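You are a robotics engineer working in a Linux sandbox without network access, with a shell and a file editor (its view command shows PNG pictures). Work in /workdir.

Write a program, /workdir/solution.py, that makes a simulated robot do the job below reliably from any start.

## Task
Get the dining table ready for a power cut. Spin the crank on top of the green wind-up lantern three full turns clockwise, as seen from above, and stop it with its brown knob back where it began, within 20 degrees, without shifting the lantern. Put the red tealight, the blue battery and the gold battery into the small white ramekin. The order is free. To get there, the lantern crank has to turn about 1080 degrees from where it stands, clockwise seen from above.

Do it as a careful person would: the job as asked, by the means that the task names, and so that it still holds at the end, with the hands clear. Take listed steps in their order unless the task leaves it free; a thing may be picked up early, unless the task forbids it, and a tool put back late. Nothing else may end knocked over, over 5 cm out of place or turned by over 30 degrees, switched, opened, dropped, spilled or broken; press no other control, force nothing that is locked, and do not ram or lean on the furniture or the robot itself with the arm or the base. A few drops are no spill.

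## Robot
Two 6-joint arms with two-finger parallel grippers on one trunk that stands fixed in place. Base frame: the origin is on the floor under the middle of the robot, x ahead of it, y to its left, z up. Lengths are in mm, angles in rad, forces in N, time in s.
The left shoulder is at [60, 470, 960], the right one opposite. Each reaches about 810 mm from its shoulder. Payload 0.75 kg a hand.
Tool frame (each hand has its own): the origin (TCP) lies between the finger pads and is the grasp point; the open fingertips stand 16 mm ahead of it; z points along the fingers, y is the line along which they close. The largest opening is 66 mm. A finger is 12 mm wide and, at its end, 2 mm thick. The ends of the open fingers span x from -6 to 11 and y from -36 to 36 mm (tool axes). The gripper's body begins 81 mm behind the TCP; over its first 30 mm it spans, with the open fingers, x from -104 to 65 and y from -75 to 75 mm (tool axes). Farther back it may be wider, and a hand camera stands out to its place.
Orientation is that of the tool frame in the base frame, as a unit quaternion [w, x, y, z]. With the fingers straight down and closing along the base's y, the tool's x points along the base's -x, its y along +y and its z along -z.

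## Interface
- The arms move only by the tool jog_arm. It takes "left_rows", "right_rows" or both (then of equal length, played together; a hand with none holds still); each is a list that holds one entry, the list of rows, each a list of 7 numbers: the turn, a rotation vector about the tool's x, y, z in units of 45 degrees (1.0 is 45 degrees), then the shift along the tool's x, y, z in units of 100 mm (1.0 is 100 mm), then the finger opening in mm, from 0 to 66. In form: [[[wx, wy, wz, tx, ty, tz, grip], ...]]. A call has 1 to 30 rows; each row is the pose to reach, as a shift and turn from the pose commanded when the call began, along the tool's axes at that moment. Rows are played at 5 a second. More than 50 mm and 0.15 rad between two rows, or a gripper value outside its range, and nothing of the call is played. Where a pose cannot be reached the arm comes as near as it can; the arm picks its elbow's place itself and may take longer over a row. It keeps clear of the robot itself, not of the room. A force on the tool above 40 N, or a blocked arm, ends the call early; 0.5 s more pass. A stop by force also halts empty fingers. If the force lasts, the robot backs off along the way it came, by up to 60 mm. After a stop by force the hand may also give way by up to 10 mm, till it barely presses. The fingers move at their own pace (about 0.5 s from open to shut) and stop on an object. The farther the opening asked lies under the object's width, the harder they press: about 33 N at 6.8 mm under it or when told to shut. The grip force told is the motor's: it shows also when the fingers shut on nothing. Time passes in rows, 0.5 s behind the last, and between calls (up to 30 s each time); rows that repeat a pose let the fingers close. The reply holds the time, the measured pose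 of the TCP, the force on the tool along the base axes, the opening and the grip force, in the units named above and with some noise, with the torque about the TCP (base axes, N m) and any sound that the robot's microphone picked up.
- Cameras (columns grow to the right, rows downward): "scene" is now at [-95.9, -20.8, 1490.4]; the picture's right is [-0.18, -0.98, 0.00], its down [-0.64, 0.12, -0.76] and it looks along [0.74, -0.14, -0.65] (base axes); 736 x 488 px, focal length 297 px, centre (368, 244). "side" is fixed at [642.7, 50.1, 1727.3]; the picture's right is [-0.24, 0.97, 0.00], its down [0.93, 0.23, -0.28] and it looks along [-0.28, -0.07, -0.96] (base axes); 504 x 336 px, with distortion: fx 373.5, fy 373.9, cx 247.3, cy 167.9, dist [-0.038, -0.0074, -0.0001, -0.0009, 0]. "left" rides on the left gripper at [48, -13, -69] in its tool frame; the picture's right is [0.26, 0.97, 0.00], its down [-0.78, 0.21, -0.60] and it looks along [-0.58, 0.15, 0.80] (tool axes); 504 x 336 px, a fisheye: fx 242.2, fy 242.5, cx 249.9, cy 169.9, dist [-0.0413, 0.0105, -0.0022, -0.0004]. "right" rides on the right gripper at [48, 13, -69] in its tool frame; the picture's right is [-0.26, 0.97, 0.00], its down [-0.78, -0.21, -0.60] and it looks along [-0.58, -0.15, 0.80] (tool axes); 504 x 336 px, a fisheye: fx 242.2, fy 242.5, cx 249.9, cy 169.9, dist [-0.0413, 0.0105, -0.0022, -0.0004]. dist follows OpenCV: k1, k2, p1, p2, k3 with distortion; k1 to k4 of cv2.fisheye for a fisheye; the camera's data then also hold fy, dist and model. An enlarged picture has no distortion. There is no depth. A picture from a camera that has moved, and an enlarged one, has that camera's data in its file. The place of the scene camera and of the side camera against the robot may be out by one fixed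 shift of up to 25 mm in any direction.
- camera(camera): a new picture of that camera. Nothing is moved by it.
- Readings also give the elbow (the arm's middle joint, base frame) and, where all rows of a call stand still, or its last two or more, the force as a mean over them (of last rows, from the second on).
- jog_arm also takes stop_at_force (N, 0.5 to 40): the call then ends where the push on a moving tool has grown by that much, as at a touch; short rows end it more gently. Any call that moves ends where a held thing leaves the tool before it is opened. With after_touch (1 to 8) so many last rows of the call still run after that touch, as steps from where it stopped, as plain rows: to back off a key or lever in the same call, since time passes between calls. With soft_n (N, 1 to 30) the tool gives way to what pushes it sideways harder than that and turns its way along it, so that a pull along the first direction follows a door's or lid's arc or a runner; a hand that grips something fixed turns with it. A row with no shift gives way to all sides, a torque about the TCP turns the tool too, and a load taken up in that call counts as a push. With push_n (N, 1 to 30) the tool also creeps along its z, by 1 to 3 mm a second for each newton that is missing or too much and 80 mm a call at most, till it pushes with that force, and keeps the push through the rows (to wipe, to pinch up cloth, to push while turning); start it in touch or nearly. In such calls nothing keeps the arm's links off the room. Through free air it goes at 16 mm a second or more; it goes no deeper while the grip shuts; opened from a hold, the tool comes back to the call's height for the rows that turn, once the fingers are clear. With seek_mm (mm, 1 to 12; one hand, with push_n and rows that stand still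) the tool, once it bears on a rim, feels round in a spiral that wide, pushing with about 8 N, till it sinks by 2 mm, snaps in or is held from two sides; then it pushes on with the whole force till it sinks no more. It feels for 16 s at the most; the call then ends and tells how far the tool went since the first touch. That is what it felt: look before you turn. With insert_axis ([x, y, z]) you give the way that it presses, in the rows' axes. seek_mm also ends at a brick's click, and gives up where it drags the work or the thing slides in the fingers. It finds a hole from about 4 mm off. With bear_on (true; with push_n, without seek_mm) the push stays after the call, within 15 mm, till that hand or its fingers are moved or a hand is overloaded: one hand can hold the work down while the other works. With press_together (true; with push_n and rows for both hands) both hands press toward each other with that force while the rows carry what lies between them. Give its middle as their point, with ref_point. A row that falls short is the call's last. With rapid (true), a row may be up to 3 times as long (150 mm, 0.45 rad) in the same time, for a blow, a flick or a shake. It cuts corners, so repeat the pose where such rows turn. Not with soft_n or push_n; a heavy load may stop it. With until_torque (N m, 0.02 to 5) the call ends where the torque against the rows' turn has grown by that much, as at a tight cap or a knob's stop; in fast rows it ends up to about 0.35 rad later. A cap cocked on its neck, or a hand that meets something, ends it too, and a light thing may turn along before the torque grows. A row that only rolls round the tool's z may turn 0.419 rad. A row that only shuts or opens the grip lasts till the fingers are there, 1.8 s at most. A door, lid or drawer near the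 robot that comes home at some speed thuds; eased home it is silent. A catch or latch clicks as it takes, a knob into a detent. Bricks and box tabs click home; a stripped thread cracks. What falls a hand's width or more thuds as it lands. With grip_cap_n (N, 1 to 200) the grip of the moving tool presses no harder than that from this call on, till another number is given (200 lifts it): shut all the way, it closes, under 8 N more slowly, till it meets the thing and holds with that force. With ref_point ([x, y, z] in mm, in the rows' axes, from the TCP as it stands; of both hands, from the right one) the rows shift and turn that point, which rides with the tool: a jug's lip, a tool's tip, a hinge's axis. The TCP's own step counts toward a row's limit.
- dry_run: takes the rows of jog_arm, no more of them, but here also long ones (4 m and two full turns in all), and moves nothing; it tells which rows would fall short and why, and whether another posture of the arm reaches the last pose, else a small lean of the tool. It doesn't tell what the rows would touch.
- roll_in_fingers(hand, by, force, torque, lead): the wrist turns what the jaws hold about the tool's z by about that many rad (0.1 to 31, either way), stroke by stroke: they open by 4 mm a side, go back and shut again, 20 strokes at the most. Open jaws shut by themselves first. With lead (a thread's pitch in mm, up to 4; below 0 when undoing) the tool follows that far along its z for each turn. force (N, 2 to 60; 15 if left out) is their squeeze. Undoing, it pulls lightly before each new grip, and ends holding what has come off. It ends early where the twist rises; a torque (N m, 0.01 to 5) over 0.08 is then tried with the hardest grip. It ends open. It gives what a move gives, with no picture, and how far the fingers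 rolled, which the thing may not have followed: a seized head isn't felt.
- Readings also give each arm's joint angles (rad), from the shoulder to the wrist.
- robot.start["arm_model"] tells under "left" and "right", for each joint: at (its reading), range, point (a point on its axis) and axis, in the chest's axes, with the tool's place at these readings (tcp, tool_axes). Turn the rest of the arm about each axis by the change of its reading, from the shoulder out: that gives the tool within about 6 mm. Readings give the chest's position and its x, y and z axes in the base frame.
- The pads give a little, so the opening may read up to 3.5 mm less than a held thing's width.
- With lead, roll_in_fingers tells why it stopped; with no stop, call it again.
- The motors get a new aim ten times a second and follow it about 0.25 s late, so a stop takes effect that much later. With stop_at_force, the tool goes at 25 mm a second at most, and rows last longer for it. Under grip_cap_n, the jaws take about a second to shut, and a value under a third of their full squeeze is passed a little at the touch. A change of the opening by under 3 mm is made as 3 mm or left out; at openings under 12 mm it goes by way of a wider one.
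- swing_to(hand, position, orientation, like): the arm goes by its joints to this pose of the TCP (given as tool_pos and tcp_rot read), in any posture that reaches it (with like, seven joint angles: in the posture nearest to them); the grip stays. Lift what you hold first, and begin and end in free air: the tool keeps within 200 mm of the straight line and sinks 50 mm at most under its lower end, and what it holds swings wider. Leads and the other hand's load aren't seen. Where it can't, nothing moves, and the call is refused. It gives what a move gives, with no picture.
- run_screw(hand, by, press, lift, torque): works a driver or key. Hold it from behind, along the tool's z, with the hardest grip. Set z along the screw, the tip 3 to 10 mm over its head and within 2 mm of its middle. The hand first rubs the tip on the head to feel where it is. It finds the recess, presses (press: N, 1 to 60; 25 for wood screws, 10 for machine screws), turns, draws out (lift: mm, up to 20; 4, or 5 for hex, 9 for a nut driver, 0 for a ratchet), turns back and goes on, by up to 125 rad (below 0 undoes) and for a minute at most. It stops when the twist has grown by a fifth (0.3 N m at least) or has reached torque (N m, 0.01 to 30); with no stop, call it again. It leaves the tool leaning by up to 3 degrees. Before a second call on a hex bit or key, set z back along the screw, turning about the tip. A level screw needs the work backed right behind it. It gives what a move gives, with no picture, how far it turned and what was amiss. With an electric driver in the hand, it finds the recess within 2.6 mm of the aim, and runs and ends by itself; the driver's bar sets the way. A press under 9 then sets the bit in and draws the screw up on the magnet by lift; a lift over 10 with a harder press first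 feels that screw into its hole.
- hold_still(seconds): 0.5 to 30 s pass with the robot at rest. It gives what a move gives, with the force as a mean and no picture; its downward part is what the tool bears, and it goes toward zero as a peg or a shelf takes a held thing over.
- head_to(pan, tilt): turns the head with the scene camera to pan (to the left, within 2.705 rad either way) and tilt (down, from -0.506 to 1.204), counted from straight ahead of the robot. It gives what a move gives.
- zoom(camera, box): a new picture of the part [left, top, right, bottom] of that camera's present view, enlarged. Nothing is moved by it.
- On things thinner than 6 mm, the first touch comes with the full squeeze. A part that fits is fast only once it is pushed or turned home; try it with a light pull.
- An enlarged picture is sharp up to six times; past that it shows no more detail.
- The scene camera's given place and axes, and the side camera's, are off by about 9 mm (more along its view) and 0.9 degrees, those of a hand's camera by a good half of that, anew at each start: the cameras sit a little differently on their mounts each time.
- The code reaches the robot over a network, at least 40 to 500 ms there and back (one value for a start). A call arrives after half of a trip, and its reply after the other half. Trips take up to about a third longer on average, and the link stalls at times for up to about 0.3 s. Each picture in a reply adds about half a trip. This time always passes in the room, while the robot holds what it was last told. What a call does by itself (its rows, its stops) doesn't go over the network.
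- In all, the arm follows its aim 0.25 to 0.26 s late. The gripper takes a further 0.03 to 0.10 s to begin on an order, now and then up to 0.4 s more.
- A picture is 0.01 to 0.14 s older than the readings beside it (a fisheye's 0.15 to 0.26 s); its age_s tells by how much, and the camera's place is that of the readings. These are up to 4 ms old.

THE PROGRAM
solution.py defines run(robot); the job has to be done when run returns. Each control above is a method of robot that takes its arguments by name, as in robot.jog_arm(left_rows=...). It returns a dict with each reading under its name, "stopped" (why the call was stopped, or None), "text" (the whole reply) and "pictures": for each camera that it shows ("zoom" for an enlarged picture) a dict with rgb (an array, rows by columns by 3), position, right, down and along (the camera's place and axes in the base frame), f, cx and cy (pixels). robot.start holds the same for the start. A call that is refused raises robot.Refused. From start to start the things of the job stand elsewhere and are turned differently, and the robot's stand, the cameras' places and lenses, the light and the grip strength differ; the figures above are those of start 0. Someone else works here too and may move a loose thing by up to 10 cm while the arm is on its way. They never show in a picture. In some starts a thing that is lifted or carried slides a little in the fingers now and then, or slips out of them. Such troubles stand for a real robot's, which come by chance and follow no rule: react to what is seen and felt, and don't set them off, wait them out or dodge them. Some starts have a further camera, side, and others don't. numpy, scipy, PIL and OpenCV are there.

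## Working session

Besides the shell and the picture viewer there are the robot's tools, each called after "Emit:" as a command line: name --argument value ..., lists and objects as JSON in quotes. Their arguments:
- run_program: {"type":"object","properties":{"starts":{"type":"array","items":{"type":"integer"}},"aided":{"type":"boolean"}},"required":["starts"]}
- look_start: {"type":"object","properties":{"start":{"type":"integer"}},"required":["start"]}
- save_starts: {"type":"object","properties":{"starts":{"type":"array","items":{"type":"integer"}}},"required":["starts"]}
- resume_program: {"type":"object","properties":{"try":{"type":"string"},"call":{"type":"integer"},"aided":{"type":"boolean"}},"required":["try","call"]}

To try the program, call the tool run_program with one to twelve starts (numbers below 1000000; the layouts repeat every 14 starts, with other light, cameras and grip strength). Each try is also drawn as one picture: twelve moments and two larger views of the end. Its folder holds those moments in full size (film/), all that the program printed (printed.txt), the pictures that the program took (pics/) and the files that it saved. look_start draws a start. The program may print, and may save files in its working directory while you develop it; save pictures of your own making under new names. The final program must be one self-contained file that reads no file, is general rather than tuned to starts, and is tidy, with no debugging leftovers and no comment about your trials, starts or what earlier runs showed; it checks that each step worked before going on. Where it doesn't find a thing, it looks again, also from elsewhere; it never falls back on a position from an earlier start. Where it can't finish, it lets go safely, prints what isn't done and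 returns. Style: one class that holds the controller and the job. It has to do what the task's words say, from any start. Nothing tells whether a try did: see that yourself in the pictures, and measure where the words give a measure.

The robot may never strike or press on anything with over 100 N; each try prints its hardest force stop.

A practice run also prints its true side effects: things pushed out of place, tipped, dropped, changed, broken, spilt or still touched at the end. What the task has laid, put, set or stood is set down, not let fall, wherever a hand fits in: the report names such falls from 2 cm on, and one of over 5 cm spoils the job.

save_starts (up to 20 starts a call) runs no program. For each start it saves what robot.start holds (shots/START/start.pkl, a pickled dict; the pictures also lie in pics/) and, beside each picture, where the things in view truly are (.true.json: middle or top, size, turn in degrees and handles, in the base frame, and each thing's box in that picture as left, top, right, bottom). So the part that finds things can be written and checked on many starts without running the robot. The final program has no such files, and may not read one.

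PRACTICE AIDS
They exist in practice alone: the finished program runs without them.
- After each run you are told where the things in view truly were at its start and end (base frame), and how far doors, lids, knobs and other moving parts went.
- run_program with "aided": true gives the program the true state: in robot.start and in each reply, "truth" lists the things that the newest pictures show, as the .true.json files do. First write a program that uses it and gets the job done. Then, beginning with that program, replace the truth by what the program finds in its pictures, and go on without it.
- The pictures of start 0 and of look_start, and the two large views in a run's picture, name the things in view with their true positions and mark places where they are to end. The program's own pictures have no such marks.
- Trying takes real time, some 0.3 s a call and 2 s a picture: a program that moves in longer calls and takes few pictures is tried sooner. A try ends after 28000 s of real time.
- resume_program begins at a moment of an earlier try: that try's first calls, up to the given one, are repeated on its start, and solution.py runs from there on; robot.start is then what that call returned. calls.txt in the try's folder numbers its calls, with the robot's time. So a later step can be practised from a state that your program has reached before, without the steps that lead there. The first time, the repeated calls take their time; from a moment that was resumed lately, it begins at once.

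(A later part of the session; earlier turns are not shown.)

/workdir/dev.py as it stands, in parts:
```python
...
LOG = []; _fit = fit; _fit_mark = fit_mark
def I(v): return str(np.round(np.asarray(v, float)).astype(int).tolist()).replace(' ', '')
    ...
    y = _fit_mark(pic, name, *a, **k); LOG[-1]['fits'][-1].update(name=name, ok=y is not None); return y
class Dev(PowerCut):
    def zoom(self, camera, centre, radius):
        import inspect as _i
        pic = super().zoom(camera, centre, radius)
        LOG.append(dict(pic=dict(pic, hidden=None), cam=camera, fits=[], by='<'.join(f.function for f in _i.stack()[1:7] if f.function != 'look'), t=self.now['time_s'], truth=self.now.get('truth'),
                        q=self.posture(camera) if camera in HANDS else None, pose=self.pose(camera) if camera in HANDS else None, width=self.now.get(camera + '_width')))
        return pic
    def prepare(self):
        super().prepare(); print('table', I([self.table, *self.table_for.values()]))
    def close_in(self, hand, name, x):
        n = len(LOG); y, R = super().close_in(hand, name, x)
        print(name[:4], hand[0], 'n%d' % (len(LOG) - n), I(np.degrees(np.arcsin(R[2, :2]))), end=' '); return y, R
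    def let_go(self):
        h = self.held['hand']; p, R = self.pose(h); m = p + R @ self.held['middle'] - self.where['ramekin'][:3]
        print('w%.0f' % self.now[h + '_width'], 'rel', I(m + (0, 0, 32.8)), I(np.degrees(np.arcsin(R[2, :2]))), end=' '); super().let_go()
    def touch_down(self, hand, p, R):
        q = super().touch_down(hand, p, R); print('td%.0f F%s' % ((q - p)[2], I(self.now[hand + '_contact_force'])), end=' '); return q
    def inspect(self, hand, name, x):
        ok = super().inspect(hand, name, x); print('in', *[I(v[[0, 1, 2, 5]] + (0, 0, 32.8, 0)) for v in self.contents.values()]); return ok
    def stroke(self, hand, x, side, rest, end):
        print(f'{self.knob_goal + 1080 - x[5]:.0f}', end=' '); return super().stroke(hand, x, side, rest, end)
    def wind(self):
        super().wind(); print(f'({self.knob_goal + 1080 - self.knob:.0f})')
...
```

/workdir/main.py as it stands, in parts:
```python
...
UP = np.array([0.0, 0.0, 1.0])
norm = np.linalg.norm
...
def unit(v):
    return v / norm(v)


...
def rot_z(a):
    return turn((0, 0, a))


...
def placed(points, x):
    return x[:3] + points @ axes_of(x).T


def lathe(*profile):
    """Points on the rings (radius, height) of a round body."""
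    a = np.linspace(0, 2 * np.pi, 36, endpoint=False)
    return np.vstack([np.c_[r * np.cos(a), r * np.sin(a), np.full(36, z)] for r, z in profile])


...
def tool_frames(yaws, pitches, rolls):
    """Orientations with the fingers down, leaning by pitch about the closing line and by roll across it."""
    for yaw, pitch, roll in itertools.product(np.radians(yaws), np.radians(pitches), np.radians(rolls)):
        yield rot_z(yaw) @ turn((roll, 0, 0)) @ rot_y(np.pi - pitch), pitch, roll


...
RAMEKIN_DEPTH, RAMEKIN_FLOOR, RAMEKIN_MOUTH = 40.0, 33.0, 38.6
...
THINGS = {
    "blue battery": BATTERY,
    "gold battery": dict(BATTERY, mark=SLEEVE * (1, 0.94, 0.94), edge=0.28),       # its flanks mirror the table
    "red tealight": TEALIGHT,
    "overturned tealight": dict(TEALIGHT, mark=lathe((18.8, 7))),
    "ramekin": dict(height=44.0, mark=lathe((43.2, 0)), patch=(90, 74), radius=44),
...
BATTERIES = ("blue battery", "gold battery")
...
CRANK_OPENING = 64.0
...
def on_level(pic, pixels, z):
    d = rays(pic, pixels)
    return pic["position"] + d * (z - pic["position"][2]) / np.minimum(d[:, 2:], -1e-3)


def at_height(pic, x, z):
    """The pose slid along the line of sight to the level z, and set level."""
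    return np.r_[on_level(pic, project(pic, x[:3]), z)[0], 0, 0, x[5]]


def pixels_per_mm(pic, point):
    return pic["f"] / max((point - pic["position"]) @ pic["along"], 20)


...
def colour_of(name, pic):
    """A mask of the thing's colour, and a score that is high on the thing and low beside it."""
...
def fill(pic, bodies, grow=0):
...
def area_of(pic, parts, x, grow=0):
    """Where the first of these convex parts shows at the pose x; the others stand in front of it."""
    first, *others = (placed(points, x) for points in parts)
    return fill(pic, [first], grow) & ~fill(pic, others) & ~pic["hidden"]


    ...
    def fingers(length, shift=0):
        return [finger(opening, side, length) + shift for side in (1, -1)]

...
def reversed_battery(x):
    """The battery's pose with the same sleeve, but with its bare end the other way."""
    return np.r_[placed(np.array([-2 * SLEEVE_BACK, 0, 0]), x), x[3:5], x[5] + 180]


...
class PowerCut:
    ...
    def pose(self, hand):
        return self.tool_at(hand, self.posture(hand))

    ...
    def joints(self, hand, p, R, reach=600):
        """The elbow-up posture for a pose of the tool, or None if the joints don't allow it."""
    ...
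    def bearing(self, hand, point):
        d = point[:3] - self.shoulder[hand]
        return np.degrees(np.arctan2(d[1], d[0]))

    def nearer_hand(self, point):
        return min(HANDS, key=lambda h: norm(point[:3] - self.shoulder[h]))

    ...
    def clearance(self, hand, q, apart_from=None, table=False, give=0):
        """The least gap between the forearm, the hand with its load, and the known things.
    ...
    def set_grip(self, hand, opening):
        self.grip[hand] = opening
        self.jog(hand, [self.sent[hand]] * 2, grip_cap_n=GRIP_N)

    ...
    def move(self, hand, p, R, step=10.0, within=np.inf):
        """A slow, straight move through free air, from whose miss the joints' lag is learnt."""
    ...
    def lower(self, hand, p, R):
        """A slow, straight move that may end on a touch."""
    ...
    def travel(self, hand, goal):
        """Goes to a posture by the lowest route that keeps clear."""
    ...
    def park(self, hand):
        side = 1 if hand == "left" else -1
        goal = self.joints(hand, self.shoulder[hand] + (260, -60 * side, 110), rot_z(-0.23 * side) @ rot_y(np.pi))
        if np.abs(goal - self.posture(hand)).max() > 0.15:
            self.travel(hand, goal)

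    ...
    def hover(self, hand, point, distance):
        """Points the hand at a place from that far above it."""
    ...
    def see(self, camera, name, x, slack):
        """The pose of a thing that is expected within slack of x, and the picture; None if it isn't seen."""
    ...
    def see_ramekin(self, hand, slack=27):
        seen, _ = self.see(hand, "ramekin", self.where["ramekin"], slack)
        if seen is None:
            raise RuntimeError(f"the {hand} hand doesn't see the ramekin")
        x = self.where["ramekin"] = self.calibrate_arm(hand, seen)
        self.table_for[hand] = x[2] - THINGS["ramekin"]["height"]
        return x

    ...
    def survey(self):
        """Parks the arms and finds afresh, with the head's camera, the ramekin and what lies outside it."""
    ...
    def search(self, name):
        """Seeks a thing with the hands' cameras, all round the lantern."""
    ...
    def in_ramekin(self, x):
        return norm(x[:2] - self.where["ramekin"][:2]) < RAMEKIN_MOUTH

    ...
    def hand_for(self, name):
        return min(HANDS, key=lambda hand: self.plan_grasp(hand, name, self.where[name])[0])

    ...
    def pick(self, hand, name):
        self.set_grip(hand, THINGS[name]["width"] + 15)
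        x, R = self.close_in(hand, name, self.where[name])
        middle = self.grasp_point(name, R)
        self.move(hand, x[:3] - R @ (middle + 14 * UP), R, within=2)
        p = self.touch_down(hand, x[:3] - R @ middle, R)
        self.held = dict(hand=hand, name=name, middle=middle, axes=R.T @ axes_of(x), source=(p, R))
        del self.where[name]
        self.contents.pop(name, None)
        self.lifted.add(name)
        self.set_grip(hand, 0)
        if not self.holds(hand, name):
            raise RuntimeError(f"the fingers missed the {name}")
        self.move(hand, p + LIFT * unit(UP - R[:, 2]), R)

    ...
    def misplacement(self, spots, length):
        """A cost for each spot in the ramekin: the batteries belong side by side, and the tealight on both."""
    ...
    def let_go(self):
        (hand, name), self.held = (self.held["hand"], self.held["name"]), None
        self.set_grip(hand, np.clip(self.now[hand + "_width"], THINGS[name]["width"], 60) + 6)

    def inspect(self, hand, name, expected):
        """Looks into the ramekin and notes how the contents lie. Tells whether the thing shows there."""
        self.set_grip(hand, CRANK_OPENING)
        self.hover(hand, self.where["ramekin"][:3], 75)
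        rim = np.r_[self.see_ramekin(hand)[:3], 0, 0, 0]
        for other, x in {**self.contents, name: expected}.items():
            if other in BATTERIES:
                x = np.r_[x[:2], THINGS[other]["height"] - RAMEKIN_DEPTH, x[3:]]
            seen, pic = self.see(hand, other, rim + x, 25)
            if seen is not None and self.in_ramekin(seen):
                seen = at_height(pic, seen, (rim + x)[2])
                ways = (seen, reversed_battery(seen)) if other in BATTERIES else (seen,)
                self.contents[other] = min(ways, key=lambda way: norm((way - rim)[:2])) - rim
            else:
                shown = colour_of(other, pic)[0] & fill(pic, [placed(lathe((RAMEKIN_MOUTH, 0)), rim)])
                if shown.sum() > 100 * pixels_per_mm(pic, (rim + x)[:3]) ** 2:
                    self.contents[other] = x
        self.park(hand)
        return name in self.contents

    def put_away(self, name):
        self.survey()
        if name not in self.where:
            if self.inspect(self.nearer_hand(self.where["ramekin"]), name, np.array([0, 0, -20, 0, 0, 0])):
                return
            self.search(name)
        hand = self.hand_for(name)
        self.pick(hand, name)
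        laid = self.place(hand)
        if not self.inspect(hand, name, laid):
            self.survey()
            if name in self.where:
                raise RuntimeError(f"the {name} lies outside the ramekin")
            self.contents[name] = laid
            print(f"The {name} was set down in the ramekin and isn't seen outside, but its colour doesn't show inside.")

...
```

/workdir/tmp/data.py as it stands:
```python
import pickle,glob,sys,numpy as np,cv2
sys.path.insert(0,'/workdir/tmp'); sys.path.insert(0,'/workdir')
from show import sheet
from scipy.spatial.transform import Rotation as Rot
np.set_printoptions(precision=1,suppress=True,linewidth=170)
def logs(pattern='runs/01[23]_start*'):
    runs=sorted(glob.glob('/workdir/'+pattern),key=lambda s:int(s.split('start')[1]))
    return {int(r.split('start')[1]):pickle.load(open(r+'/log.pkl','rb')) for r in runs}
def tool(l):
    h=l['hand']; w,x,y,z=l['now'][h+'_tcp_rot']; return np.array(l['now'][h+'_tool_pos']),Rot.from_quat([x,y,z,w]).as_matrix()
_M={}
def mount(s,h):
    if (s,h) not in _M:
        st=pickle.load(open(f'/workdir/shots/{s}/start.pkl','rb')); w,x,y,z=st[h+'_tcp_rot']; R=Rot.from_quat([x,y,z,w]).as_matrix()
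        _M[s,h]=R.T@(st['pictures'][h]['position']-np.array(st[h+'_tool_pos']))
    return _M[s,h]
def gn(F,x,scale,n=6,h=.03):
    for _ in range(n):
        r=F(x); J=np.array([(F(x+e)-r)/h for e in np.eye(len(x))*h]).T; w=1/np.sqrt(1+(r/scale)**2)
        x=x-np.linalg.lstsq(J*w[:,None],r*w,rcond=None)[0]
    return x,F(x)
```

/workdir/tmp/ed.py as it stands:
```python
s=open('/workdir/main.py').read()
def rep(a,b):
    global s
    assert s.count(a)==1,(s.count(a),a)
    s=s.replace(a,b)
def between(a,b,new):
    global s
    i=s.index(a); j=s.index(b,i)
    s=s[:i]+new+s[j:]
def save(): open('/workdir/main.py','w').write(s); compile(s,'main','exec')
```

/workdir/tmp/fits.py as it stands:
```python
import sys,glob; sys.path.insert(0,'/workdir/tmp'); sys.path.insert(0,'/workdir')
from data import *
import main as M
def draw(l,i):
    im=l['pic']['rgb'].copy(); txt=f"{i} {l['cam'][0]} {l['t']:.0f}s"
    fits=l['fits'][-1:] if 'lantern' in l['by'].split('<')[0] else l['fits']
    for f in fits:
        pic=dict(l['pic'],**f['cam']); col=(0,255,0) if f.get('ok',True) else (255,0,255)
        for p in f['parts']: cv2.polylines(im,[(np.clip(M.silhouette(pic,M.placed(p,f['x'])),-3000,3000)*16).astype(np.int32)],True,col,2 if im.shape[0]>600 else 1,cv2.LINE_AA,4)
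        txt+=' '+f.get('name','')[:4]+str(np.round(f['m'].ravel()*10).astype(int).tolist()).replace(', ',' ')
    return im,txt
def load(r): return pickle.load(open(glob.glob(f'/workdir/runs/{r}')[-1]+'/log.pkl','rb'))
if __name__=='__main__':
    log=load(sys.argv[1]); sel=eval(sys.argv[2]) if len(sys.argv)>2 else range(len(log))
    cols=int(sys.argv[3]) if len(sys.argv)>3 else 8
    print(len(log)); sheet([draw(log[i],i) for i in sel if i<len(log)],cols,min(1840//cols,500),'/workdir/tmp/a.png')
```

Emit:
run_program --starts '[131,133,135,136,137,138]' --aided true

```text
start 131: the program ran to its end; ended at 281 s after 204 calls; force stops 0; side effects: none; picture: runs/036_start131/film.png
truly, at the start (base frame, mm): lantern crank middle [551.0, -1.0, 944.0], turned to 0.0 degrees (shut 0.0, open 360.0); tealight middle [489.0, 113.0, 767.0], turned 176.0 degrees; ramekin top [403.0, 21.0, 764.0], turned -135.0 degrees; rechargeable battery middle [540.0, -199.0, 767.0], turned -82.0 degrees; rechargeable battery middle [502.0, 195.0, 767.0], turned -94.0 degrees; ramekin middle [403.0, 21.0, 783.0], turned -135.0 degrees; wind-up lantern middle [573.0, 21.0, 835.0], turned -135.0 degrees; tealight middle [665.0, -99.0, 767.0], turned -135.0 degrees
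truly, at the end (base frame, mm): lantern crank middle [551.0, -1.0, 944.0], turned to 0.0 degrees (shut 0.0, open 360.0); tealight middle [403.0, 28.0, 785.0], turned 167.0 degrees; ramekin top [404.0, 23.0, 764.0], turned -136.0 degrees; rechargeable battery middle [417.0, 25.0, 771.0], turned -92.0 degrees; rechargeable battery middle [393.0, 25.0, 771.0], turned -90.0 degrees
truly, parts that move: lantern crank turns from 0 (shut) to 360 (open) degrees: 0 at the start, 0 to 0 on the way, 0 at the end; salt mill top turns from 0 (shut) to 360 (open) degrees: 0 at the start, 0 to 0 on the way, 0 at the end; lunch bag flap turns from 0 (shut) to 140 (open) degrees: -0 at the start, -0 to -0 on the way, -0 at the end; lunch bag strap turns from 0 (shut) to 90 (open) degrees: -8 at the start, -8 to -8 on the way, -8 at the end; wallet flap turns from 0 (shut) to 175 (open) degrees: -0 at the start, -0 to -0 on the way, -0 at the end
table [762,763,762]
Trouble: the blue battery isn't where it was
blue r n2 [-5,-12] td1 F[25,11,-6] w12 rel [11,0,2] [-5,-14] in [11,2,0,268]
gold l n2 [0,0] td-0 F[-8,5,11] w13 rel [-9,1,5] [-5,-7] in [11,3,0,631] [-12,2,0,271]
red  l n2 [-15,-7] td-0 F[2,-2,13] DROP42 [('[9,116,0]', 180), ('[8,4,4]', 23), ('[-16,4,4]', 23)] Trouble: dropped
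w0 rel [9,39,61] [-15,-3] red  l n2 [0,0] td-1 F[-5,5,12] w36 rel [0,3,14] [-4,0] in [11,3,0,631] [-12,2,0,271]
The red tealight was set down in the ramekin and isn't seen outside, but its colour doesn't show inside.
Done.

start 133: the program ran to its end; ended at 286 s after 194 calls; force stops 0; side effects: none; picture: runs/036_start133/film.png
truly, at the start (base frame, mm): lantern crank middle [551.0, -1.0, 944.0], turned to 0.0 degrees (shut 0.0, open 360.0); tealight middle [581.0, 153.0, 767.0], turned -126.0 degrees; ramekin top [403.0, 21.0, 764.0], turned -135.0 degrees; rechargeable battery middle [465.0, -129.0, 767.0], turned 102.0 degrees; rechargeable battery middle [444.0, 83.0, 767.0], turned -29.0 degrees; ramekin middle [403.0, 21.0, 783.0], turned -135.0 degrees; wind-up lantern middle [573.0, 21.0, 835.0], turned -135.0 degrees
truly, at the end (base frame, mm): lantern crank middle [551.0, -1.0, 944.0], turned to 0.0 degrees (shut 0.0, open 360.0); tealight middle [402.0, 22.0, 785.0], turned 168.0 degrees; ramekin top [402.0, 21.0, 764.0], turned -134.0 degrees; rechargeable battery middle [408.0, 31.0, 771.0], turned 148.0 degrees; rechargeable battery middle [399.0, 11.0, 771.0], turned -25.0 degrees
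truly, parts that move: lantern crank turns from 0 (shut) to 360 (open) degrees: 0 at the start, 0 to 0 on the way, 0 at the end; salt mill top turns from 0 (shut) to 360 (open) degrees: 0 at the start, 0 to 0 on the way, 0 at the end; wallet flap turns from 0 (shut) to 175 (open) degrees: -0 at the start, -0 to -0 on the way, -0 at the end
table [762,762,761]
blue r n2 [-5,0] td-2 F[8,6,12] w13 rel [5,8,6] [0,-14] in [5,10,0,509]
gold l n2 [-15,-8] td-1 F[-12,12,8] w13 rel [-3,-9,8] [-14,-14] in [5,11,0,870] [-3,-10,0,337]
red  l n2 [-20,0] td-2 F[0,0,13] DROP47 [('[4,88,0]', 180), ('[5,1,4]', 23), ('[-4,-19,4]', 23)] Trouble: dropped
w0 rel [12,42,64] [-12,1] red  l n2 [0,0] td-0 F[7,-5,10] w36 rel [-3,0,18] [0,0] in [5,11,0,870] [-3,-10,0,337]
The red tealight was set down in the ramekin and isn't seen outside, but its colour doesn't show inside.
Done.

start 135: the program ran to its end; ended at 240 s after 192 calls; force stops 0; side effects: none; picture: runs/036_start135/film.png
truly, at the start (base frame, mm): lantern crank middle [586.0, 35.0, 944.0], turned to 0.0 degrees (shut 0.0, open 360.0); tealight middle [595.0, 235.0, 767.0], turned 70.0 degrees; ramekin top [438.0, 57.0, 764.0], turned -135.0 degrees; rechargeable battery middle [514.0, -66.0, 767.0], turned 175.0 degrees; rechargeable battery middle [487.0, 168.0, 767.0], turned -156.0 degrees; ramekin middle [438.0, 57.0, 783.0], turned -135.0 degrees; wind-up lantern middle [608.0, 57.0, 835.0], turned -135.0 degrees
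truly, at the end (base frame, mm): lantern crank middle [586.0, 35.0, 944.0], turned to 0.0 degrees (shut 0.0, open 360.0); tealight middle [440.0, 61.0, 785.0], turned -37.0 degrees; ramekin top [438.0, 57.0, 764.0], turned -135.0 degrees; rechargeable battery middle [445.0, 70.0, 771.0], turned 161.0 degrees; rechargeable battery middle [441.0, 52.0, 771.0], turned -17.0 degrees
truly, parts that move: lantern crank turns from 0 (shut) to 360 (open) degrees: 0 at the start, 0 to 0 on the way, 0 at the end; salt mill top turns from 0 (shut) to 360 (open) degrees: 0 at the start, 0 to 0 on the way, 0 at the end; wallet flap turns from 0 (shut) to 175 (open) degrees: -0 at the start, -0 to -0 on the way, -0 at the end
table [761,759,762]
blue r n2 [-15,0] td0 F[-17,-17,4] w13 rel [4,13,9] [-14,21] in [6,12,0,519]
gold l n2 [0,0] td-2 F[-2,1,10] w13 rel [-1,-6,7] [0,7] in [6,12,0,878] [4,-6,0,-20]
red  l n2 [-5,0] td-1 F[1,-1,6] DROP52 [('[-7,108,0]', 180), ('[12,21,4]', 23), ('[8,3,4]', 23)] Trouble: dropped
w0 rel [-13,49,64] [-1,5] red  l n2 [0,0] td-1 F[-4,5,14] w36 rel [2,4,19] [0,7] in [6,12,0,878] [4,-6,0,-20]
The red tealight was set down in the ramekin and isn't seen outside, but its colour doesn't show inside.
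Done.

start 136: the program ran to its end; ended at 257 s after 202 calls; force stops 0; side effects: none; picture: runs/036_start136/film.png
truly, at the start (base frame, mm): lantern crank middle [586.0, -107.0, 944.0], turned to 0.0 degrees (shut 0.0, open 360.0); tealight middle [609.0, 131.0, 767.0], turned 51.0 degrees; ramekin top [438.0, -85.0, 764.0], turned -135.0 degrees; rechargeable battery middle [552.0, -204.0, 767.0], turned 35.0 degrees; rechargeable battery middle [457.0, 27.0, 767.0], turned 115.0 degrees; ramekin middle [438.0, -85.0, 783.0], turned -135.0 degrees; wind-up lantern middle [608.0, -85.0, 835.0], turned -135.0 degrees
truly, at the end (base frame, mm): lantern crank middle [586.0, -107.0, 944.0], turned to 0.0 degrees (shut 0.0, open 360.0); tealight middle [438.0, -89.0, 785.0], turned 7.0 degrees; ramekin top [437.0, -87.0, 764.0], turned -136.0 degrees; rechargeable battery middle [430.0, -86.0, 771.0], turned 70.0 degrees; rechargeable battery middle [452.0, -92.0, 771.0], turned 72.0 degrees; ramekin middle [437.0, -87.0, 783.0], turned -136.0 degrees
truly, parts that move: lantern crank turns from 0 (shut) to 360 (open) degrees: 0 at the start, 0 to 0 on the way, 0 at the end; salt mill top turns from 0 (shut) to 360 (open) degrees: 0 at the start, 0 to 0 on the way, 0 at the end
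table [761,759,763]
blue r n2 [10,-4] td-1 F[13,8,8] w14 rel [-8,4,7] [5,-7] in [-8,0,0,430]
Trouble: the gold battery isn't where it was
gold l n2 [-35,-4] td0 F[3,-2,6] w12 rel [9,-4,20] [-23,21] in [-7,1,0,790] [14,-4,0,74]
red  l n2 [-25,0] td-1 F[-13,8,7] DROP55 [('[41,57,0]', 0), ('[-7,7,4]', 23), ('[16,1,4]', 23)] Trouble: dropped
w0 rel [28,46,55] [-29,0] red  r n2 [-10,-7] td1 F[1,2,10] w37 rel [3,-1,20] [-5,-7] in [-7,1,0,790] [14,-4,0,74] [0,-4,18,141]
Done.

start 137: the program ran to its end; ended at 309 s after 203 calls; force stops 0; side effects: none; picture: runs/036_start137/film.png
truly, at the start (base frame, mm): lantern crank middle [586.0, -36.0, 944.0], turned to 0.0 degrees (shut 0.0, open 360.0); tealight middle [537.0, 152.0, 767.0], turned 61.0 degrees; ramekin top [438.0, -14.0, 764.0], turned -135.0 degrees; rechargeable battery middle [540.0, -173.0, 767.0], turned 108.0 degrees; rechargeable battery middle [554.0, 87.0, 767.0], turned -161.0 degrees; ramekin middle [438.0, -14.0, 783.0], turned -135.0 degrees; wind-up lantern middle [608.0, -14.0, 835.0], turned -135.0 degrees
truly, at the end (base frame, mm): lantern crank middle [586.0, -36.0, 944.0], turned to 0.0 degrees (shut 0.0, open 360.0); tealight middle [439.0, -11.0, 785.0], turned -73.0 degrees; ramekin top [438.0, -14.0, 764.0], turned -135.0 degrees; rechargeable battery middle [443.0, -7.0, 771.0], turned 145.0 degrees; rechargeable battery middle [429.0, -24.0, 771.0], turned 149.0 degrees
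truly, parts that move: lantern crank turns from 0 (shut) to 360 (open) degrees: 0 at the start, 0 to 0 on the way, 0 at the end; salt mill top turns from 0 (shut) to 360 (open) degrees: 0 at the start, 0 to 0 on the way, 0 at the end; lunch bag flap turns from 0 (shut) to 140 (open) degrees: -0 at the start, -0 to -0 on the way, -0 at the end
table [760,760,761]
gold l n2 [-24,-16] td3 F[20,-19,-6] w12 rel [-8,-9,8] [-14,-14] in [-10,-7,0,148]
Trouble: the blue battery isn't where it was
blue r n2 [-24,-12] td1 F[-21,-12,7] w13 rel [5,7,6] [-10,-14] in [-11,-9,0,149] [3,8,0,505]
red  l n2 [-10,0] td0 F[8,-3,7] DROP54 [('[15,98,0]', 180), ('[6,9,4]', 23), ('[-8,-8,4]', 23)] Trouble: dropped
w0 rel [8,52,61] [-14,0] red  l n2 [-10,0] td0 F[-16,18,6] w36 rel [1,1,20] [-15,0] in [-11,-9,0,149] [3,8,0,505]
The red tealight was set down in the ramekin and isn't seen outside, but its colour doesn't show inside.
Done.

start 138: the program ran to its end; ended at 264 s after 190 calls; force stops 0; side effects: none; picture: runs/036_start138/film.png
truly, at the start (base frame, mm): lantern crank middle [586.0, -107.0, 944.0], turned to 0.0 degrees (shut 0.0, open 360.0); tealight middle [549.0, 120.0, 767.0], turned 123.0 degrees; ramekin top [438.0, -85.0, 764.0], turned -135.0 degrees; rechargeable battery middle [619.0, -195.0, 767.0], turned 44.0 degrees; rechargeable battery middle [515.0, -11.0, 767.0], turned -44.0 degrees; ramekin middle [438.0, -85.0, 783.0], turned -135.0 degrees; wind-up lantern middle [608.0, -85.0, 835.0], turned -135.0 degrees
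truly, at the end (base frame, mm): lantern crank middle [586.0, -107.0, 944.0], turned to 0.0 degrees (shut 0.0, open 360.0); tealight middle [438.0, -84.0, 785.0], turned -115.0 degrees; ramekin top [437.0, -82.0, 764.0], turned -135.0 degrees; rechargeable battery middle [428.0, -84.0, 771.0], turned 91.0 degrees; rechargeable battery middle [449.0, -82.0, 771.0], turned -86.0 degrees
truly, parts that move: lantern crank turns from 0 (shut) to 360 (open) degrees: 0 at the start, 0 to 0 on the way, 0 at the end; lunch bag flap turns from 0 (shut) to 140 (open) degrees: -0 at the start, -0 to -0 on the way, -0 at the end; wallet flap turns from 0 (shut) to 175 (open) degrees: -0 at the start, -0 to -0 on the way, -0 at the end
table [759,760,758]
gold l n2 [-30,0] td-0 F[-4,6,10] w13 rel [10,0,12] [-24,14] in [9,0,0,271]
blue r n2 [-25,8] td-0 F[11,5,6] w13 rel [-9,-1,9] [-15,7] in [13,0,0,276] [-9,0,0,451]
red  l n2 [-25,0] td0 F[7,-6,7] DROP38 [('[29,95,0]', 180), ('[-4,-5,4]', 23), ('[17,-3,4]', 23)] Trouble: dropped
w0 rel [13,32,57] [-29,0] red  r n2 [-15,-7] td1 F[15,19,-7] w37 rel [1,-3,17] [-9,-7] in [13,0,0,276] [-9,0,0,451]
The red tealight was set down in the ramekin and isn't seen outside, but its colour doesn't show inside.
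Done.
```

```bash
cd /workdir/tmp; cat > t24.py <<'E'
from fits import *
import os
from multiprocessing import Pool
cv2.setNumThreads(1)
def job(d):
    if not os.path.exists(d+'/log.pkl'): return []
    log=pickle.load(open(d+'/log.pkl','rb')); out=[]
    for i,l in enumerate(log):
        if l['by'].startswith('see<see_ramekin<inspect') and l['fits']:
            f=l['fits'][-1]; pic=dict(l['pic'],**f['cam']); rim=np.r_[f['x'][:3],0,0,0]
            ring=M.fill(pic,[M.placed(M.lathe((43.2,0)),rim)])&~M.fill(pic,[M.placed(M.lathe((M.RAMEKIN_MOUTH,0)),rim)])
            out.append((d[-12:],i,[round((M.colour_of(n,pic)[0]&ring).sum()/M.pixels_per_mm(pic,rim[:3])**2) for n in M.LOOSE]))
    return out
if __name__=='__main__':
    O=sum(Pool(2).map(job,sorted(glob.glob('/workdir/runs/03[1-6]_start*'))),[])
    print(len(O)); 
    for o in O:
        if max(o[2])>3: print(o)
E
python3 t24.py | tr '\n' ' '
```

```text
189 ('034_start129', 52, [0, 0, 110]) ('034_start134', 78, [187, 0, 0]) ('034_start134', 91, [101, 0, 0]) ('034_start134', 104, [104, 0, 0]) ('034_start134', 117, [106, 0, 0]) ('034_start134', 130, [113, 0, 0]) ('034_start134', 143, [113, 0, 0]) ('034_start134', 156, [117, 0, 0]) 
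```

```bash
cd /workdir/tmp; cat > t25.py <<'E'
from fits import *
import os
from multiprocessing import Pool
cv2.setNumThreads(1)
def job(d):
    if not os.path.exists(d+'/log.pkl'): return []
    log=pickle.load(open(d+'/log.pkl','rb')); out=[]
    for i,l in enumerate(log):
        if (l['by'].startswith('see<see_ramekin<inspect') or l['by'].startswith('see<see_ramekin<prepare')) and l['fits']:
            f=l['fits'][-1]; pic=dict(l['pic'],**f['cam']); rim=np.r_[f['x'][:3],0,0,0]
            mouth=M.fill(pic,[M.placed(M.lathe((M.RAMEKIN_MOUTH,0)),rim)])
            out.append((d[-12:],i,[round((M.colour_of(n,pic)[0]&mouth).sum()/M.pixels_per_mm(pic,rim[:3]-(0,0,20))**2) for n in M.LOOSE]))
    return out
if __name__=='__main__':
    O=sum(Pool(2).map(job,sorted(glob.glob('/workdir/runs/03[1-35]_start*'))),[])
    A=np.array([o[2] for o in O]); print(len(A))
    for k in range(3): print(np.histogram(A[:,k],[0,1,5,20,50,100,150,200,300,500,3000])[0])
    print([o for o in O if any(5<=v<100 for v in o[2])])
E
python3 t25.py
cat > edit17.py <<'E'
from ed import *
between('''    def inspect(self, hand, name, expected):''','''        hand = self.hand_for(name)
        self.pick''','''    def nudge_in(self, hand, point):
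        """Pushes what lies on the ramekin's rim at that point inwards, with the shut fingers."""
        rim = self.where["ramekin"][:3]
        tips = [rim + r * unit((point - rim) * (1, 1, 0)) + h * UP for r, h in ((72, 45), (72, 5), (28, 5), (28, 45))]
        self.set_grip(hand, 0)
        frames = tool_frames(self.bearing(hand, rim) + np.array([0, 40, -40, 80, -80]), range(0, 46, 9), (0, 12, -12))
        for R, _, _ in sorted(frames, key=lambda frame: frame[0][2, 2]):
            postures = [self.joints(hand, tip - 16 * R[:, 2], R, 586) for tip in tips]
            if all(q is not None and self.clearance(hand, q, apart_from="ramekin") > 12 for q in postures):
                self.travel(hand, postures[0])
                for tip in tips[1:]:
                    self.move(hand, tip - 16 * R[:, 2], R, step=5)
                return

    def inspect(self, hand, name, expected):
        """Looks into the ramekin and notes how the contents lie. Tells whether the thing shows there."""
        self.set_grip(hand, CRANK_OPENING)
        self.hover(hand, self.where["ramekin"][:3], 75)
        rim = np.r_[self.see_ramekin(hand)[:3], 0, 0, 0]
        for other, x in {**self.contents, name: expected}.items():
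            if other in BATTERIES:
                x = np.r_[x[:2], THINGS[other]["height"] - RAMEKIN_DEPTH, x[3:]]
            seen, pic = self.see(hand, other, rim + x, 25)
            mouth, top = (area_of(pic, [ring], rim) for ring in (lathe((RAMEKIN_MOUTH, 0)), THINGS["ramekin"]["mark"]))
            shown = colour_of(other, pic)[0] & top
            if (shown & ~mouth).sum() > 40 * pixels_per_mm(pic, rim[:3]) ** 2:
                self.where.pop(other, None)
                self.contents.pop(other, None)
                self.nudge_in(hand, on_level(pic, np.argwhere(shown)[:, ::-1], rim[2] + 10).mean(0))
                raise RuntimeError(f"the {other} lay on the rim")
            if seen is not None and self.in_ramekin(seen):
                seen = at_height(pic, seen, (rim + x)[2])
                ways = (seen, reversed_battery(seen)) if other in BATTERIES else (seen,)
                self.contents[other] = min(ways, key=lambda way: norm((way - rim)[:2])) - rim
            elif shown.sum() > 100 * pixels_per_mm(pic, (rim + x)[:3]) ** 2:
                self.contents[other] = x
        self.park(hand)
        return name in self.contents

    def put_away(self, name):
        self.survey()
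        self.contents.pop(name, None)
        if name in self.lifted or name not in self.where:
            if self.inspect(self.nearer_hand(self.where["ramekin"]), name, np.array([0, 0, -20, 0, 0, 0])):
                self.where.pop(name, None)
                return
        if name not in self.where:
            self.search(name)
''')
rep('''        del self.where[name]
        self.contents.pop(name, None)
''','''        del self.where[name]
''')
save()
E
python3 edit17.py
```

```text
186
[101   1   1   1   8   7   5  10  51   1]
[93  2  5  4  6  9  3  1 60  3]
[149   0   0   0   0   0   0   0   0  37]
[('031_start100', 59, [18, 0, 995]), ('031_start101', 61, [52, 19, 1008]), ('031_start102', 48, [106, 84, 1027]), ('031_start105', 48, [62, 124, 1096]), ('031_start106', 48, [450, 58, 973]), ('s/031_start3', 53, [143, 67, 1060]), ('032_start109', 50, [65, 13, 1006]), ('032_start110', 48, [64, 130, 928]), ('032_start114', 60, [51, 14, 1056]), ('032_start115', 50, [412, 58, 875]), ('032_start116', 48, [81, 165, 908]), ('033_start117', 55, [79, 69, 1029]), ('033_start119', 54, [54, 130, 1070]), ('033_start120', 50, [233, 6, 995]), ('033_start122', 53, [185, 26, 925]), ('033_start123', 54, [24, 21, 921]), ('035_start140', 48, [121, 21, 1045]), ('035_start141', 57, [235, 36, 1038]), ('035_start143', 50, [232, 6, 1047]), ('035_start144', 48, [176, 76, 959])]
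```

```bash
cd /workdir; cat > drop3.py <<'E'
class Drop(Dev):
    dropped = ()
    def check_load(self, hand):
        super().check_load(hand)
        name = self.held['name']
        if name not in self.dropped:
            rng = np.random.default_rng(int(self.robot.start['pictures']['scene']['rgb'].sum()) + len(self.dropped))
            self.dropped += (name,); p, R = self.pose(hand); A = R @ self.held['axes']; rim = self.where['ramekin'][:3]
            for _ in range(30):
                d = unit(np.cross(UP, A[:, 0])) * rng.choice([-1, 1]) * 35.5 if name in BATTERIES else rot_z(rng.uniform(0, 7)) @ (41, 0, 0)
                goal = rim + d + 13 * UP - R @ self.held['middle']
                if self.joints(hand, goal + 40 * UP, R, 590) is not None and self.joints(hand, goal, R, 590) is not None: break
            else: return
            self.move(hand, goal + 12 * UP, R, within=2); self.lower(hand, goal, R)
            self.let_go(); self.move(hand, goal + 40 * UP, R)
            t = [t for t in self.robot.camera(camera='scene')['truth'] if 'tilt' in t and ('batt' in t['name'] or 'tea' in t['name']) and norm(np.array(t['centre'][:2]) - self.where['ramekin'][:2]) < 100]
            print('PUT', [(I(np.array(u['centre']) - (*self.where['ramekin'][:2], 767)), u['tilt']) for u in t], end=' ')
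            raise RuntimeError('dropped')
    def wind(self): self.wound = True
def run(robot):
    try: Drop(robot).run()
    finally: pickle.dump(LOG, open('log.pkl', 'wb'))
E
cat main.py dev.py drop3.py > solution.py; python3 -m py_compile solution.py
```

```text
(no output)
```

Emit:
run_program --starts '[129,134,139,140,143]' --aided true

```text
start 129: the program ran to its end; ended at 423 s after 273 calls; force stops 0; side effects: none; picture: runs/037_start129/film.png
truly, at the start (base frame, mm): lantern crank middle [551.0, -71.0, 944.0], turned to 0.0 degrees (shut 0.0, open 360.0); tealight middle [533.0, 188.0, 767.0], turned -39.0 degrees; ramekin top [403.0, -49.0, 764.0], turned -135.0 degrees; rechargeable battery middle [482.0, -207.0, 767.0], turned 14.0 degrees; rechargeable battery middle [433.0, 61.0, 767.0], turned 142.0 degrees; ramekin middle [403.0, -49.0, 783.0], turned -135.0 degrees; wind-up lantern middle [573.0, -49.0, 835.0], turned -135.0 degrees
truly, at the end (base frame, mm): lantern crank middle [551.0, -71.0, 944.0], turned to 0.0 degrees (shut 0.0, open 360.0); tealight middle [410.0, -49.0, 785.0], turned -19.0 degrees; ramekin top [403.0, -49.0, 764.0], turned -135.0 degrees; rechargeable battery middle [400.0, -42.0, 771.0], turned 91.0 degrees; rechargeable battery middle [420.0, -49.0, 771.0], turned 90.0 degrees
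truly, parts that move: lantern crank turns from 0 (shut) to 360 (open) degrees: 0 at the start, 0 to 0 on the way, 0 at the end
table [765,766,764]
gold l n2 [-10,0] td-1 F[7,-8,12] w13 rel [-36,-7,46] [-9,14] PUT [('[-47,-15,45]', 23)] Trouble: dropped
Trouble: the gold battery lay on the rim
in [11,1,0,464]
blue r n2 [0,0] td-2 F[5,3,12] w14 rel [-34,-12,44] [-4,7] PUT [('[-30,-22,45]', 23), ('[15,-11,4]', 23)] Trouble: dropped
Trouble: the blue battery lay on the rim
in [15,1,0,1173] [-4,8,0,454]
red  l n2 [-10,0] td-2 F[2,-2,12] w36 rel [18,37,46] [-14,7] PUT [('[34,59,0]', 180), ('[-18,-1,4]', 157), ('[2,-8,4]', 23)] Trouble: dropped
in [16,1,0,1533] [-4,8,0,814]
red  l n2 [-20,0] td-1 F[-6,7,5] w36 rel [6,0,20] [-20,7] in [16,1,0,1533] [-4,8,0,814]
The red tealight was set down in the ramekin and isn't seen outside, but its colour doesn't show inside.
Done.

start 134: the program ran to its end; ended at 354 s after 272 calls; force stops 0; side effects: none; picture: runs/037_start134/film.png
truly, at the start (base frame, mm): lantern crank middle [551.0, -71.0, 944.0], turned to 0.0 degrees (shut 0.0, open 360.0); tealight middle [525.0, 94.0, 767.0], turned -131.0 degrees; ramekin top [403.0, -49.0, 764.0], turned -135.0 degrees; rechargeable battery middle [622.0, -249.0, 767.0], turned -149.0 degrees; rechargeable battery middle [459.0, 104.0, 767.0], turned -152.0 degrees; ramekin middle [403.0, -49.0, 783.0], turned -135.0 degrees; wind-up lantern middle [573.0, -49.0, 835.0], turned -135.0 degrees
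truly, at the end (base frame, mm): lantern crank middle [551.0, -71.0, 944.0], turned to 0.0 degrees (shut 0.0, open 360.0); tealight middle [403.0, -47.0, 785.0], turned -131.0 degrees; ramekin top [403.0, -49.0, 764.0], turned -135.0 degrees; rechargeable battery middle [404.0, -34.0, 771.0], turned 179.0 degrees; rechargeable battery middle [404.0, -52.0, 771.0], turned -170.0 degrees
truly, parts that move: lantern crank turns from 0 (shut) to 360 (open) degrees: 0 at the start, 0 to 0 on the way, 0 at the end; lunch bag flap turns from 0 (shut) to 140 (open) degrees: -0 at the start, -0 to -0 on the way, -0 at the end; wallet flap turns from 0 (shut) to 175 (open) degrees: -0 at the start, -0 to -0 on the way, -0 at the end; lunch bag strap turns from 0 (shut) to 90 (open) degrees: -8 at the start, -8 to -8 on the way, -8 at the end
table [757,757,757]
gold l n2 [-10,0] td-1 F[3,-5,13] w14 rel [-11,36,44] [-4,-14] PUT [('[-10,26,45]', 23)] Trouble: dropped
Trouble: the gold battery lay on the rim
in [-1,1,0,189]
blue r n2 [-10,0] td-0 F[-23,-9,4] w13 rel [-8,35,45] [-14,-7] PUT [('[2,37,45]', 23), ('[11,0,4]', 67)] Trouble: dropped
Trouble: the blue battery lay on the rim
in [-1,-3,0,547] [1,14,0,175]
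red  l n2 [-10,0] td-0 F[18,-13,9] w36 rel [-36,23,43] [-15,0] PUT [('[-76,57,0]', 180), ('[1,8,4]', 113), ('[1,-10,4]', 67)] Trouble: dropped
in [-2,-3,0,547] [0,15,0,535]
red  r n2 [0,0] td-1 F[6,12,9] w36 rel [-1,3,17] [-5,0] in [-2,-3,0,547] [0,15,0,535]
The red tealight was set down in the ramekin and isn't seen outside, but its colour doesn't show inside.
Done.

start 139: the program ran to its end; ended at 509 s after 327 calls; force stops 0; side effects: none; picture: runs/037_start139/film.png
truly, at the start (base frame, mm): lantern crank middle [586.0, -36.0, 944.0], turned to 0.0 degrees (shut 0.0, open 360.0); tealight middle [679.0, 204.0, 767.0], turned -90.0 degrees; ramekin top [438.0, -14.0, 764.0], turned -135.0 degrees; rechargeable battery middle [574.0, -218.0, 767.0], turned -80.0 degrees; rechargeable battery middle [453.0, 95.0, 767.0], turned -69.0 degrees; ramekin middle [438.0, -14.0, 783.0], turned -135.0 degrees; wind-up lantern middle [608.0, -14.0, 835.0], turned -135.0 degrees
truly, at the end (base frame, mm): lantern crank middle [586.0, -36.0, 944.0], turned to 0.0 degrees (shut 0.0, open 360.0); tealight middle [441.0, -13.0, 785.0], turned -59.0 degrees; ramekin top [439.0, -14.0, 764.0], turned -135.0 degrees; rechargeable battery middle [443.0, -19.0, 771.0], turned 5.0 degrees; rechargeable battery middle [440.0, 1.0, 771.0], turned 1.0 degrees
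truly, parts that move: lantern crank turns from 0 (shut) to 360 (open) degrees: 0 at the start, 0 to 0 on the way, 0 at the end; lunch bag flap turns from 0 (shut) to 140 (open) degrees: -0 at the start, -0 to -0 on the way, -0 at the end; salt mill top turns from 0 (shut) to 360 (open) degrees: 0 at the start, 0 to 0 on the way, 0 at the end; wallet flap turns from 0 (shut) to 175 (open) degrees: -0 at the start, -0 to -0 on the way, -0 at the end
table [761,758,764]
Trouble: the gold battery isn't where it was
gold l n2 [-20,8] td-0 F[-10,11,9] w13 rel [-27,-23,45] [-14,-14] PUT [('[-24,-20,45]', 22)] Trouble: dropped
Trouble: the gold battery lay on the rim
in [6,11,0,0]
blue r n2 [-5,0] td-1 F[4,3,8] Trouble: the right arm stopped: stopped in row 4 (right hand): the held thing left the tool; the commanded pose is now the measured one
w0 rel [146,-203,38] [-5,-1] in [5,10,0,0]
blue r n2 [-5,0] td-1 F[-27,-14,6] w13 rel [-1,-36,45] [5,-7] PUT [('[-7,-33,45]', 23), ('[-3,13,4]', 67)] Trouble: dropped
Trouble: the blue battery lay on the rim
in [1,15,0,360] [5,-5,0,364]
red  l n2 [-35,0] td-0 F[-4,2,8] w36 rel [-41,6,45] [-20,7] PUT [('[-62,20,0]', 180), ('[9,1,4]', 113), ('[6,21,4]', 67)] Trouble: dropped
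in [3,15,0,720] [6,-5,0,724]
red  r n2 [-5,0] td0 F[-1,0,9] w36 rel [3,3,18] [-10,0] in [3,15,0,720] [6,-5,0,724]
The red tealight was set down in the ramekin and isn't seen outside, but its colour doesn't show inside.
Done.

start 140: the program ran to its end; ended at 350 s after 270 calls; force stops 0; side effects: none; picture: runs/037_start140/film.png
truly, at the start (base frame, mm): lantern crank middle [586.0, -107.0, 944.0], turned to 0.0 degrees (shut 0.0, open 360.0); tealight middle [647.0, 199.0, 767.0], turned 102.0 degrees; ramekin top [438.0, -85.0, 764.0], turned -135.0 degrees; rechargeable battery middle [531.0, -230.0, 767.0], turned 134.0 degrees; rechargeable battery middle [555.0, 154.0, 767.0], turned 115.0 degrees; ramekin middle [438.0, -85.0, 783.0], turned -135.0 degrees; wind-up lantern middle [608.0, -85.0, 835.0], turned -135.0 degrees
truly, at the end (base frame, mm): lantern crank middle [586.0, -107.0, 944.0], turned to 0.0 degrees (shut 0.0, open 360.0); tealight middle [446.0, -99.0, 784.0], turned -12.0 degrees; ramekin top [438.0, -85.0, 764.0], turned -135.0 degrees; rechargeable battery middle [449.0, -82.0, 778.0], turned 143.0 degrees; rechargeable battery middle [428.0, -81.0, 771.0], turned 75.0 degrees
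truly, parts that move: lantern crank turns from 0 (shut) to 360 (open) degrees: 0 at the start, 0 to 0 on the way, 0 at the end; lunch bag flap turns from 0 (shut) to 140 (open) degrees: -0 at the start, -0 to -0 on the way, -0 at the end; salt mill top turns from 0 (shut) to 360 (open) degrees: 0 at the start, 0 to 0 on the way, 0 at the end
table [762,759,766]
gold l n2 [-20,0] td1 F[-18,11,7] w13 rel [-35,1,44] [-23,14] PUT [('[-33,-1,45]', 23)] Trouble: dropped
Trouble: the gold battery lay on the rim
in [-10,4,0,437]
blue r n2 [0,0] td-2 F[10,3,12] w13 rel [36,-4,46] [-5,6] PUT [('[46,-14,45]', 29), ('[-3,-5,4]', 113)] Trouble: dropped
Trouble: the blue battery lay on the rim
in [-10,5,0,1157] [12,3,0,148]
red  l n2 [-25,0] td-1 F[-12,7,6] w36 rel [-32,24,45] [-25,0] PUT [('[-46,44,0]', 180), ('[12,0,12]', 156), ('[-9,1,4]', 112)] Trouble: dropped
in [-9,5,0,1517] [12,4,0,503]
red  r n2 [10,0] td-3 F[11,19,10] w36 rel [1,4,23] [0,0] in [-11,4,0,1877] [12,4,0,503]
The red tealight was set down in the ramekin and isn't seen outside, but its colour doesn't show inside.
Done.

start 143: the program ran to its end; ended at 394 s after 265 calls; force stops 0; side effects: none; picture: runs/037_start143/film.png
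truly, at the start (base frame, mm): lantern crank middle [551.0, -71.0, 944.0], turned to 0.0 degrees (shut 0.0, open 360.0); tealight middle [533.0, 188.0, 767.0], turned -39.0 degrees; ramekin top [403.0, -49.0, 764.0], turned -135.0 degrees; rechargeable battery middle [482.0, -207.0, 767.0], turned 14.0 degrees; rechargeable battery middle [433.0, 61.0, 767.0], turned 142.0 degrees; ramekin middle [403.0, -49.0, 783.0], turned -135.0 degrees; wind-up lantern middle [573.0, -49.0, 835.0], turned -135.0 degrees
truly, at the end (base frame, mm): lantern crank middle [551.0, -71.0, 944.0], turned to 0.0 degrees (shut 0.0, open 360.0); tealight middle [396.0, -43.0, 785.0], turned 134.0 degrees; ramekin top [403.0, -49.0, 764.0], turned -135.0 degrees; rechargeable battery middle [389.0, -39.0, 771.0], turned 55.0 degrees; rechargeable battery middle [399.0, -49.0, 771.0], turned 55.0 degrees
truly, parts that move: lantern crank turns from 0 (shut) to 360 (open) degrees: 0 at the start, 0 to 0 on the way, 0 at the end
table [763,766,760]
gold l n2 [-10,0] td-1 F[-14,14,4] w13 rel [-35,-7,45] [-10,14] PUT [('[-51,-15,45]', 29)] Trouble: dropped
Trouble: the gold battery lay on the rim
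in [-4,1,0,418]
blue r n2 [0,0] td-0 F[5,4,13] w13 rel [-31,18,43] [0,-7] PUT [('[-23,9,45]', 23), ('[1,-6,4]', 157)] Trouble: dropped
Trouble: the blue battery lay on the rim
in [-3,0,0,1138] [-14,9,0,418]
red  l n2 [-10,0] td-0 F[8,-5,9] w36 rel [-39,6,46] [-15,-6] PUT [('[-88,40,1]', 0), ('[-27,0,4]', 157), ('[-17,-10,4]', 157)] Trouble: dropped
in [-3,0,0,1498] [-14,9,0,778]
red  r n2 [0,0] td-0 F[-1,0,10] w36 rel [-5,4,25] [-10,0] in [-3,0,0,1498] [-14,9,0,778] [-10,3,22,108]
Done.
```

```bash
cd /workdir; awk 'length>120{print FNR": "$0}' main.py; python3 -m pyflakes main.py 2>&1 | head; grep -n "#" main.py | grep -v "^\S*\s*# -----" | cut -c1-170
```

```text
427:         self.tidy = True                                            # whether the hands are empty and clear between steps
612:         """A way for a load: low till it nears the goal, and straight but for a bend round the lantern at that radius."""
736:             return np.r_[spread.ravel(), np.degrees(leans).ravel() / 0.8, np.degrees(offset) / (1.2, 1, 1.6, 3.5, 3, 3.5)]
878:         """Brings the open fingers to just above the thing, following it if it is moved. Gives its pose and the tool's."""
978:             costs = heights + self.misplacement(spots, R @ axes[:, 0]) + 0.01 * slope ** 2 + 4 * (pitch ** 2 + roll ** 2)
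python3.13: No module named pyflakes
83:# The lantern, about the middle of its cap's top, with the crank along x.
89:# The other things: the ramekin about the middle of its rim, the rest about their middles.
90:# A battery lies along x with its bare end ahead, so the coloured sleeve sits back from its middle.
91:# mark: the coloured part; patch: its size in plan; edge: the share of its outline that has to show as an edge.
102:    "gold battery": dict(BATTERY, mark=SLEEVE * (1, 0.94, 0.94), edge=0.28),       # its flanks mirror the table
111:# How the level, open hand meets the knob in each half turn. Side 1 pushes leftwards with the right finger, side -1
112:# rightwards with the left one. Against the knob's course (0 is straight away from the shoulder): the hand's yaw, and
113:# how far the knob stands ahead of the fingertips. The yaw keeps the push near the course, so the lantern stays put.
181:        deep = r - b > 0.8                                          # even where the gold mirrors the lantern
346:    # Where the white wall backs the rim's outer edge, its inner edge shows instead.
407:        self.sent = {}                                              # the posture last commanded
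409:        self.offset = {h: np.zeros(6) for h in HANDS}               # true joint angles less their readings
410:        self.falling = {h: np.zeros(6, int) for h in HANDS}         # 1 for a joint whose angle last went down
412:        self.camera = {}                                            # for the hands, in the tool frame
416:        self.camera_shift = {"scene": np.zeros(3)}                  # corrections of the cameras' given places
419:        self.table_for = {}                                         # the table's height as each arm reckons it
423:        self.contents = {}                                          # poses from the middle of the ramekin's rim
424:        self.knob = self.knob_goal = None                           # angles that count whole turns
426:        self.tries = 0                                              # how often the present step has failed
427:        self.tidy = True                                            # whether the hands are empty and clear between steps
561:            # A call shouldn't end with the wrist straight, where its two rolling joints line up.
946:                # A battery rolls aside when its flank is touched, so only its ridge counts.
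1125:        # The finger sinks a little as it pushes, so that its friction presses the lantern down.
1153:        last = {side: self.knob_goal + 5 for side in STROKES}      # aimed short at first, then by what is missing
1157:            phase = (self.bearing(hand, x) + 180 - x[5]) % 360      # 0 with the knob nearest to the shoulder
```

```bash
cd /workdir/tmp; cat > edit18.py <<'E'
from ed import *
rep('''# whether the hands are empty and clear between steps''','''# whether the hands are empty and clear''')
rep('''"""A way for a load: low till it nears the goal, and straight but for a bend round the lantern at that radius."""''','''"""A way for a load: low till it nears the goal, and straight but for a bend round the lantern."""''')
rep('''            return np.r_[spread.ravel(), np.degrees(leans).ravel() / 0.8, np.degrees(offset) / (1.2, 1, 1.6, 3.5, 3, 3.5)]
''','''            strangeness = np.degrees(offset) / (1.2, 1, 1.6, 3.5, 3, 3.5)
            return np.r_[spread.ravel(), np.degrees(leans).ravel() / 0.8, strangeness]
''')
rep('''"""Brings the open fingers to just above the thing, following it if it is moved. Gives its pose and the tool's."""''','''"""Brings the open fingers just above the thing, following it if it is moved. Gives its pose and the tool's."""''')
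rep('''            costs = heights + self.misplacement(spots, R @ axes[:, 0]) + 0.01 * slope ** 2 + 4 * (pitch ** 2 + roll ** 2)
''','''            leaning = 0.01 * slope ** 2 + 4 * (pitch ** 2 + roll ** 2)
            costs = heights + leaning + self.misplacement(spots, R @ axes[:, 0])
''')
rep('''# its flanks mirror the table''','''# its flanks mirror the table''')
rep('''      # aimed short at first''','''       # aimed short at first''')
save()
E
python3 edit18.py; cd ..; awk 'length>120{print FNR": "$0}' main.py
# quiet logger: only the program's own prints reach stdout
python3 - <<'E'
s=open('/workdir/dev.py').read()
s=s.replace("class Dev(PowerCut):","NOTES = open('notes.txt', 'w')\ndef note(*a, **k): print(*a, **k, file=NOTES, flush=True)\nclass Dev(PowerCut):")
head,tail=s.split("class Dev(PowerCut):")
open('/workdir/quiet.py','w').write(head+"class Dev(PowerCut):"+tail.replace("print(","note("))
E
cat main.py quiet.py > solution.py; python3 -m py_compile solution.py; df -h /workdir | tail -1; du -sh runs
```

```text
/dev/vda        252G   13G   69G  16% /
12G	runs
```

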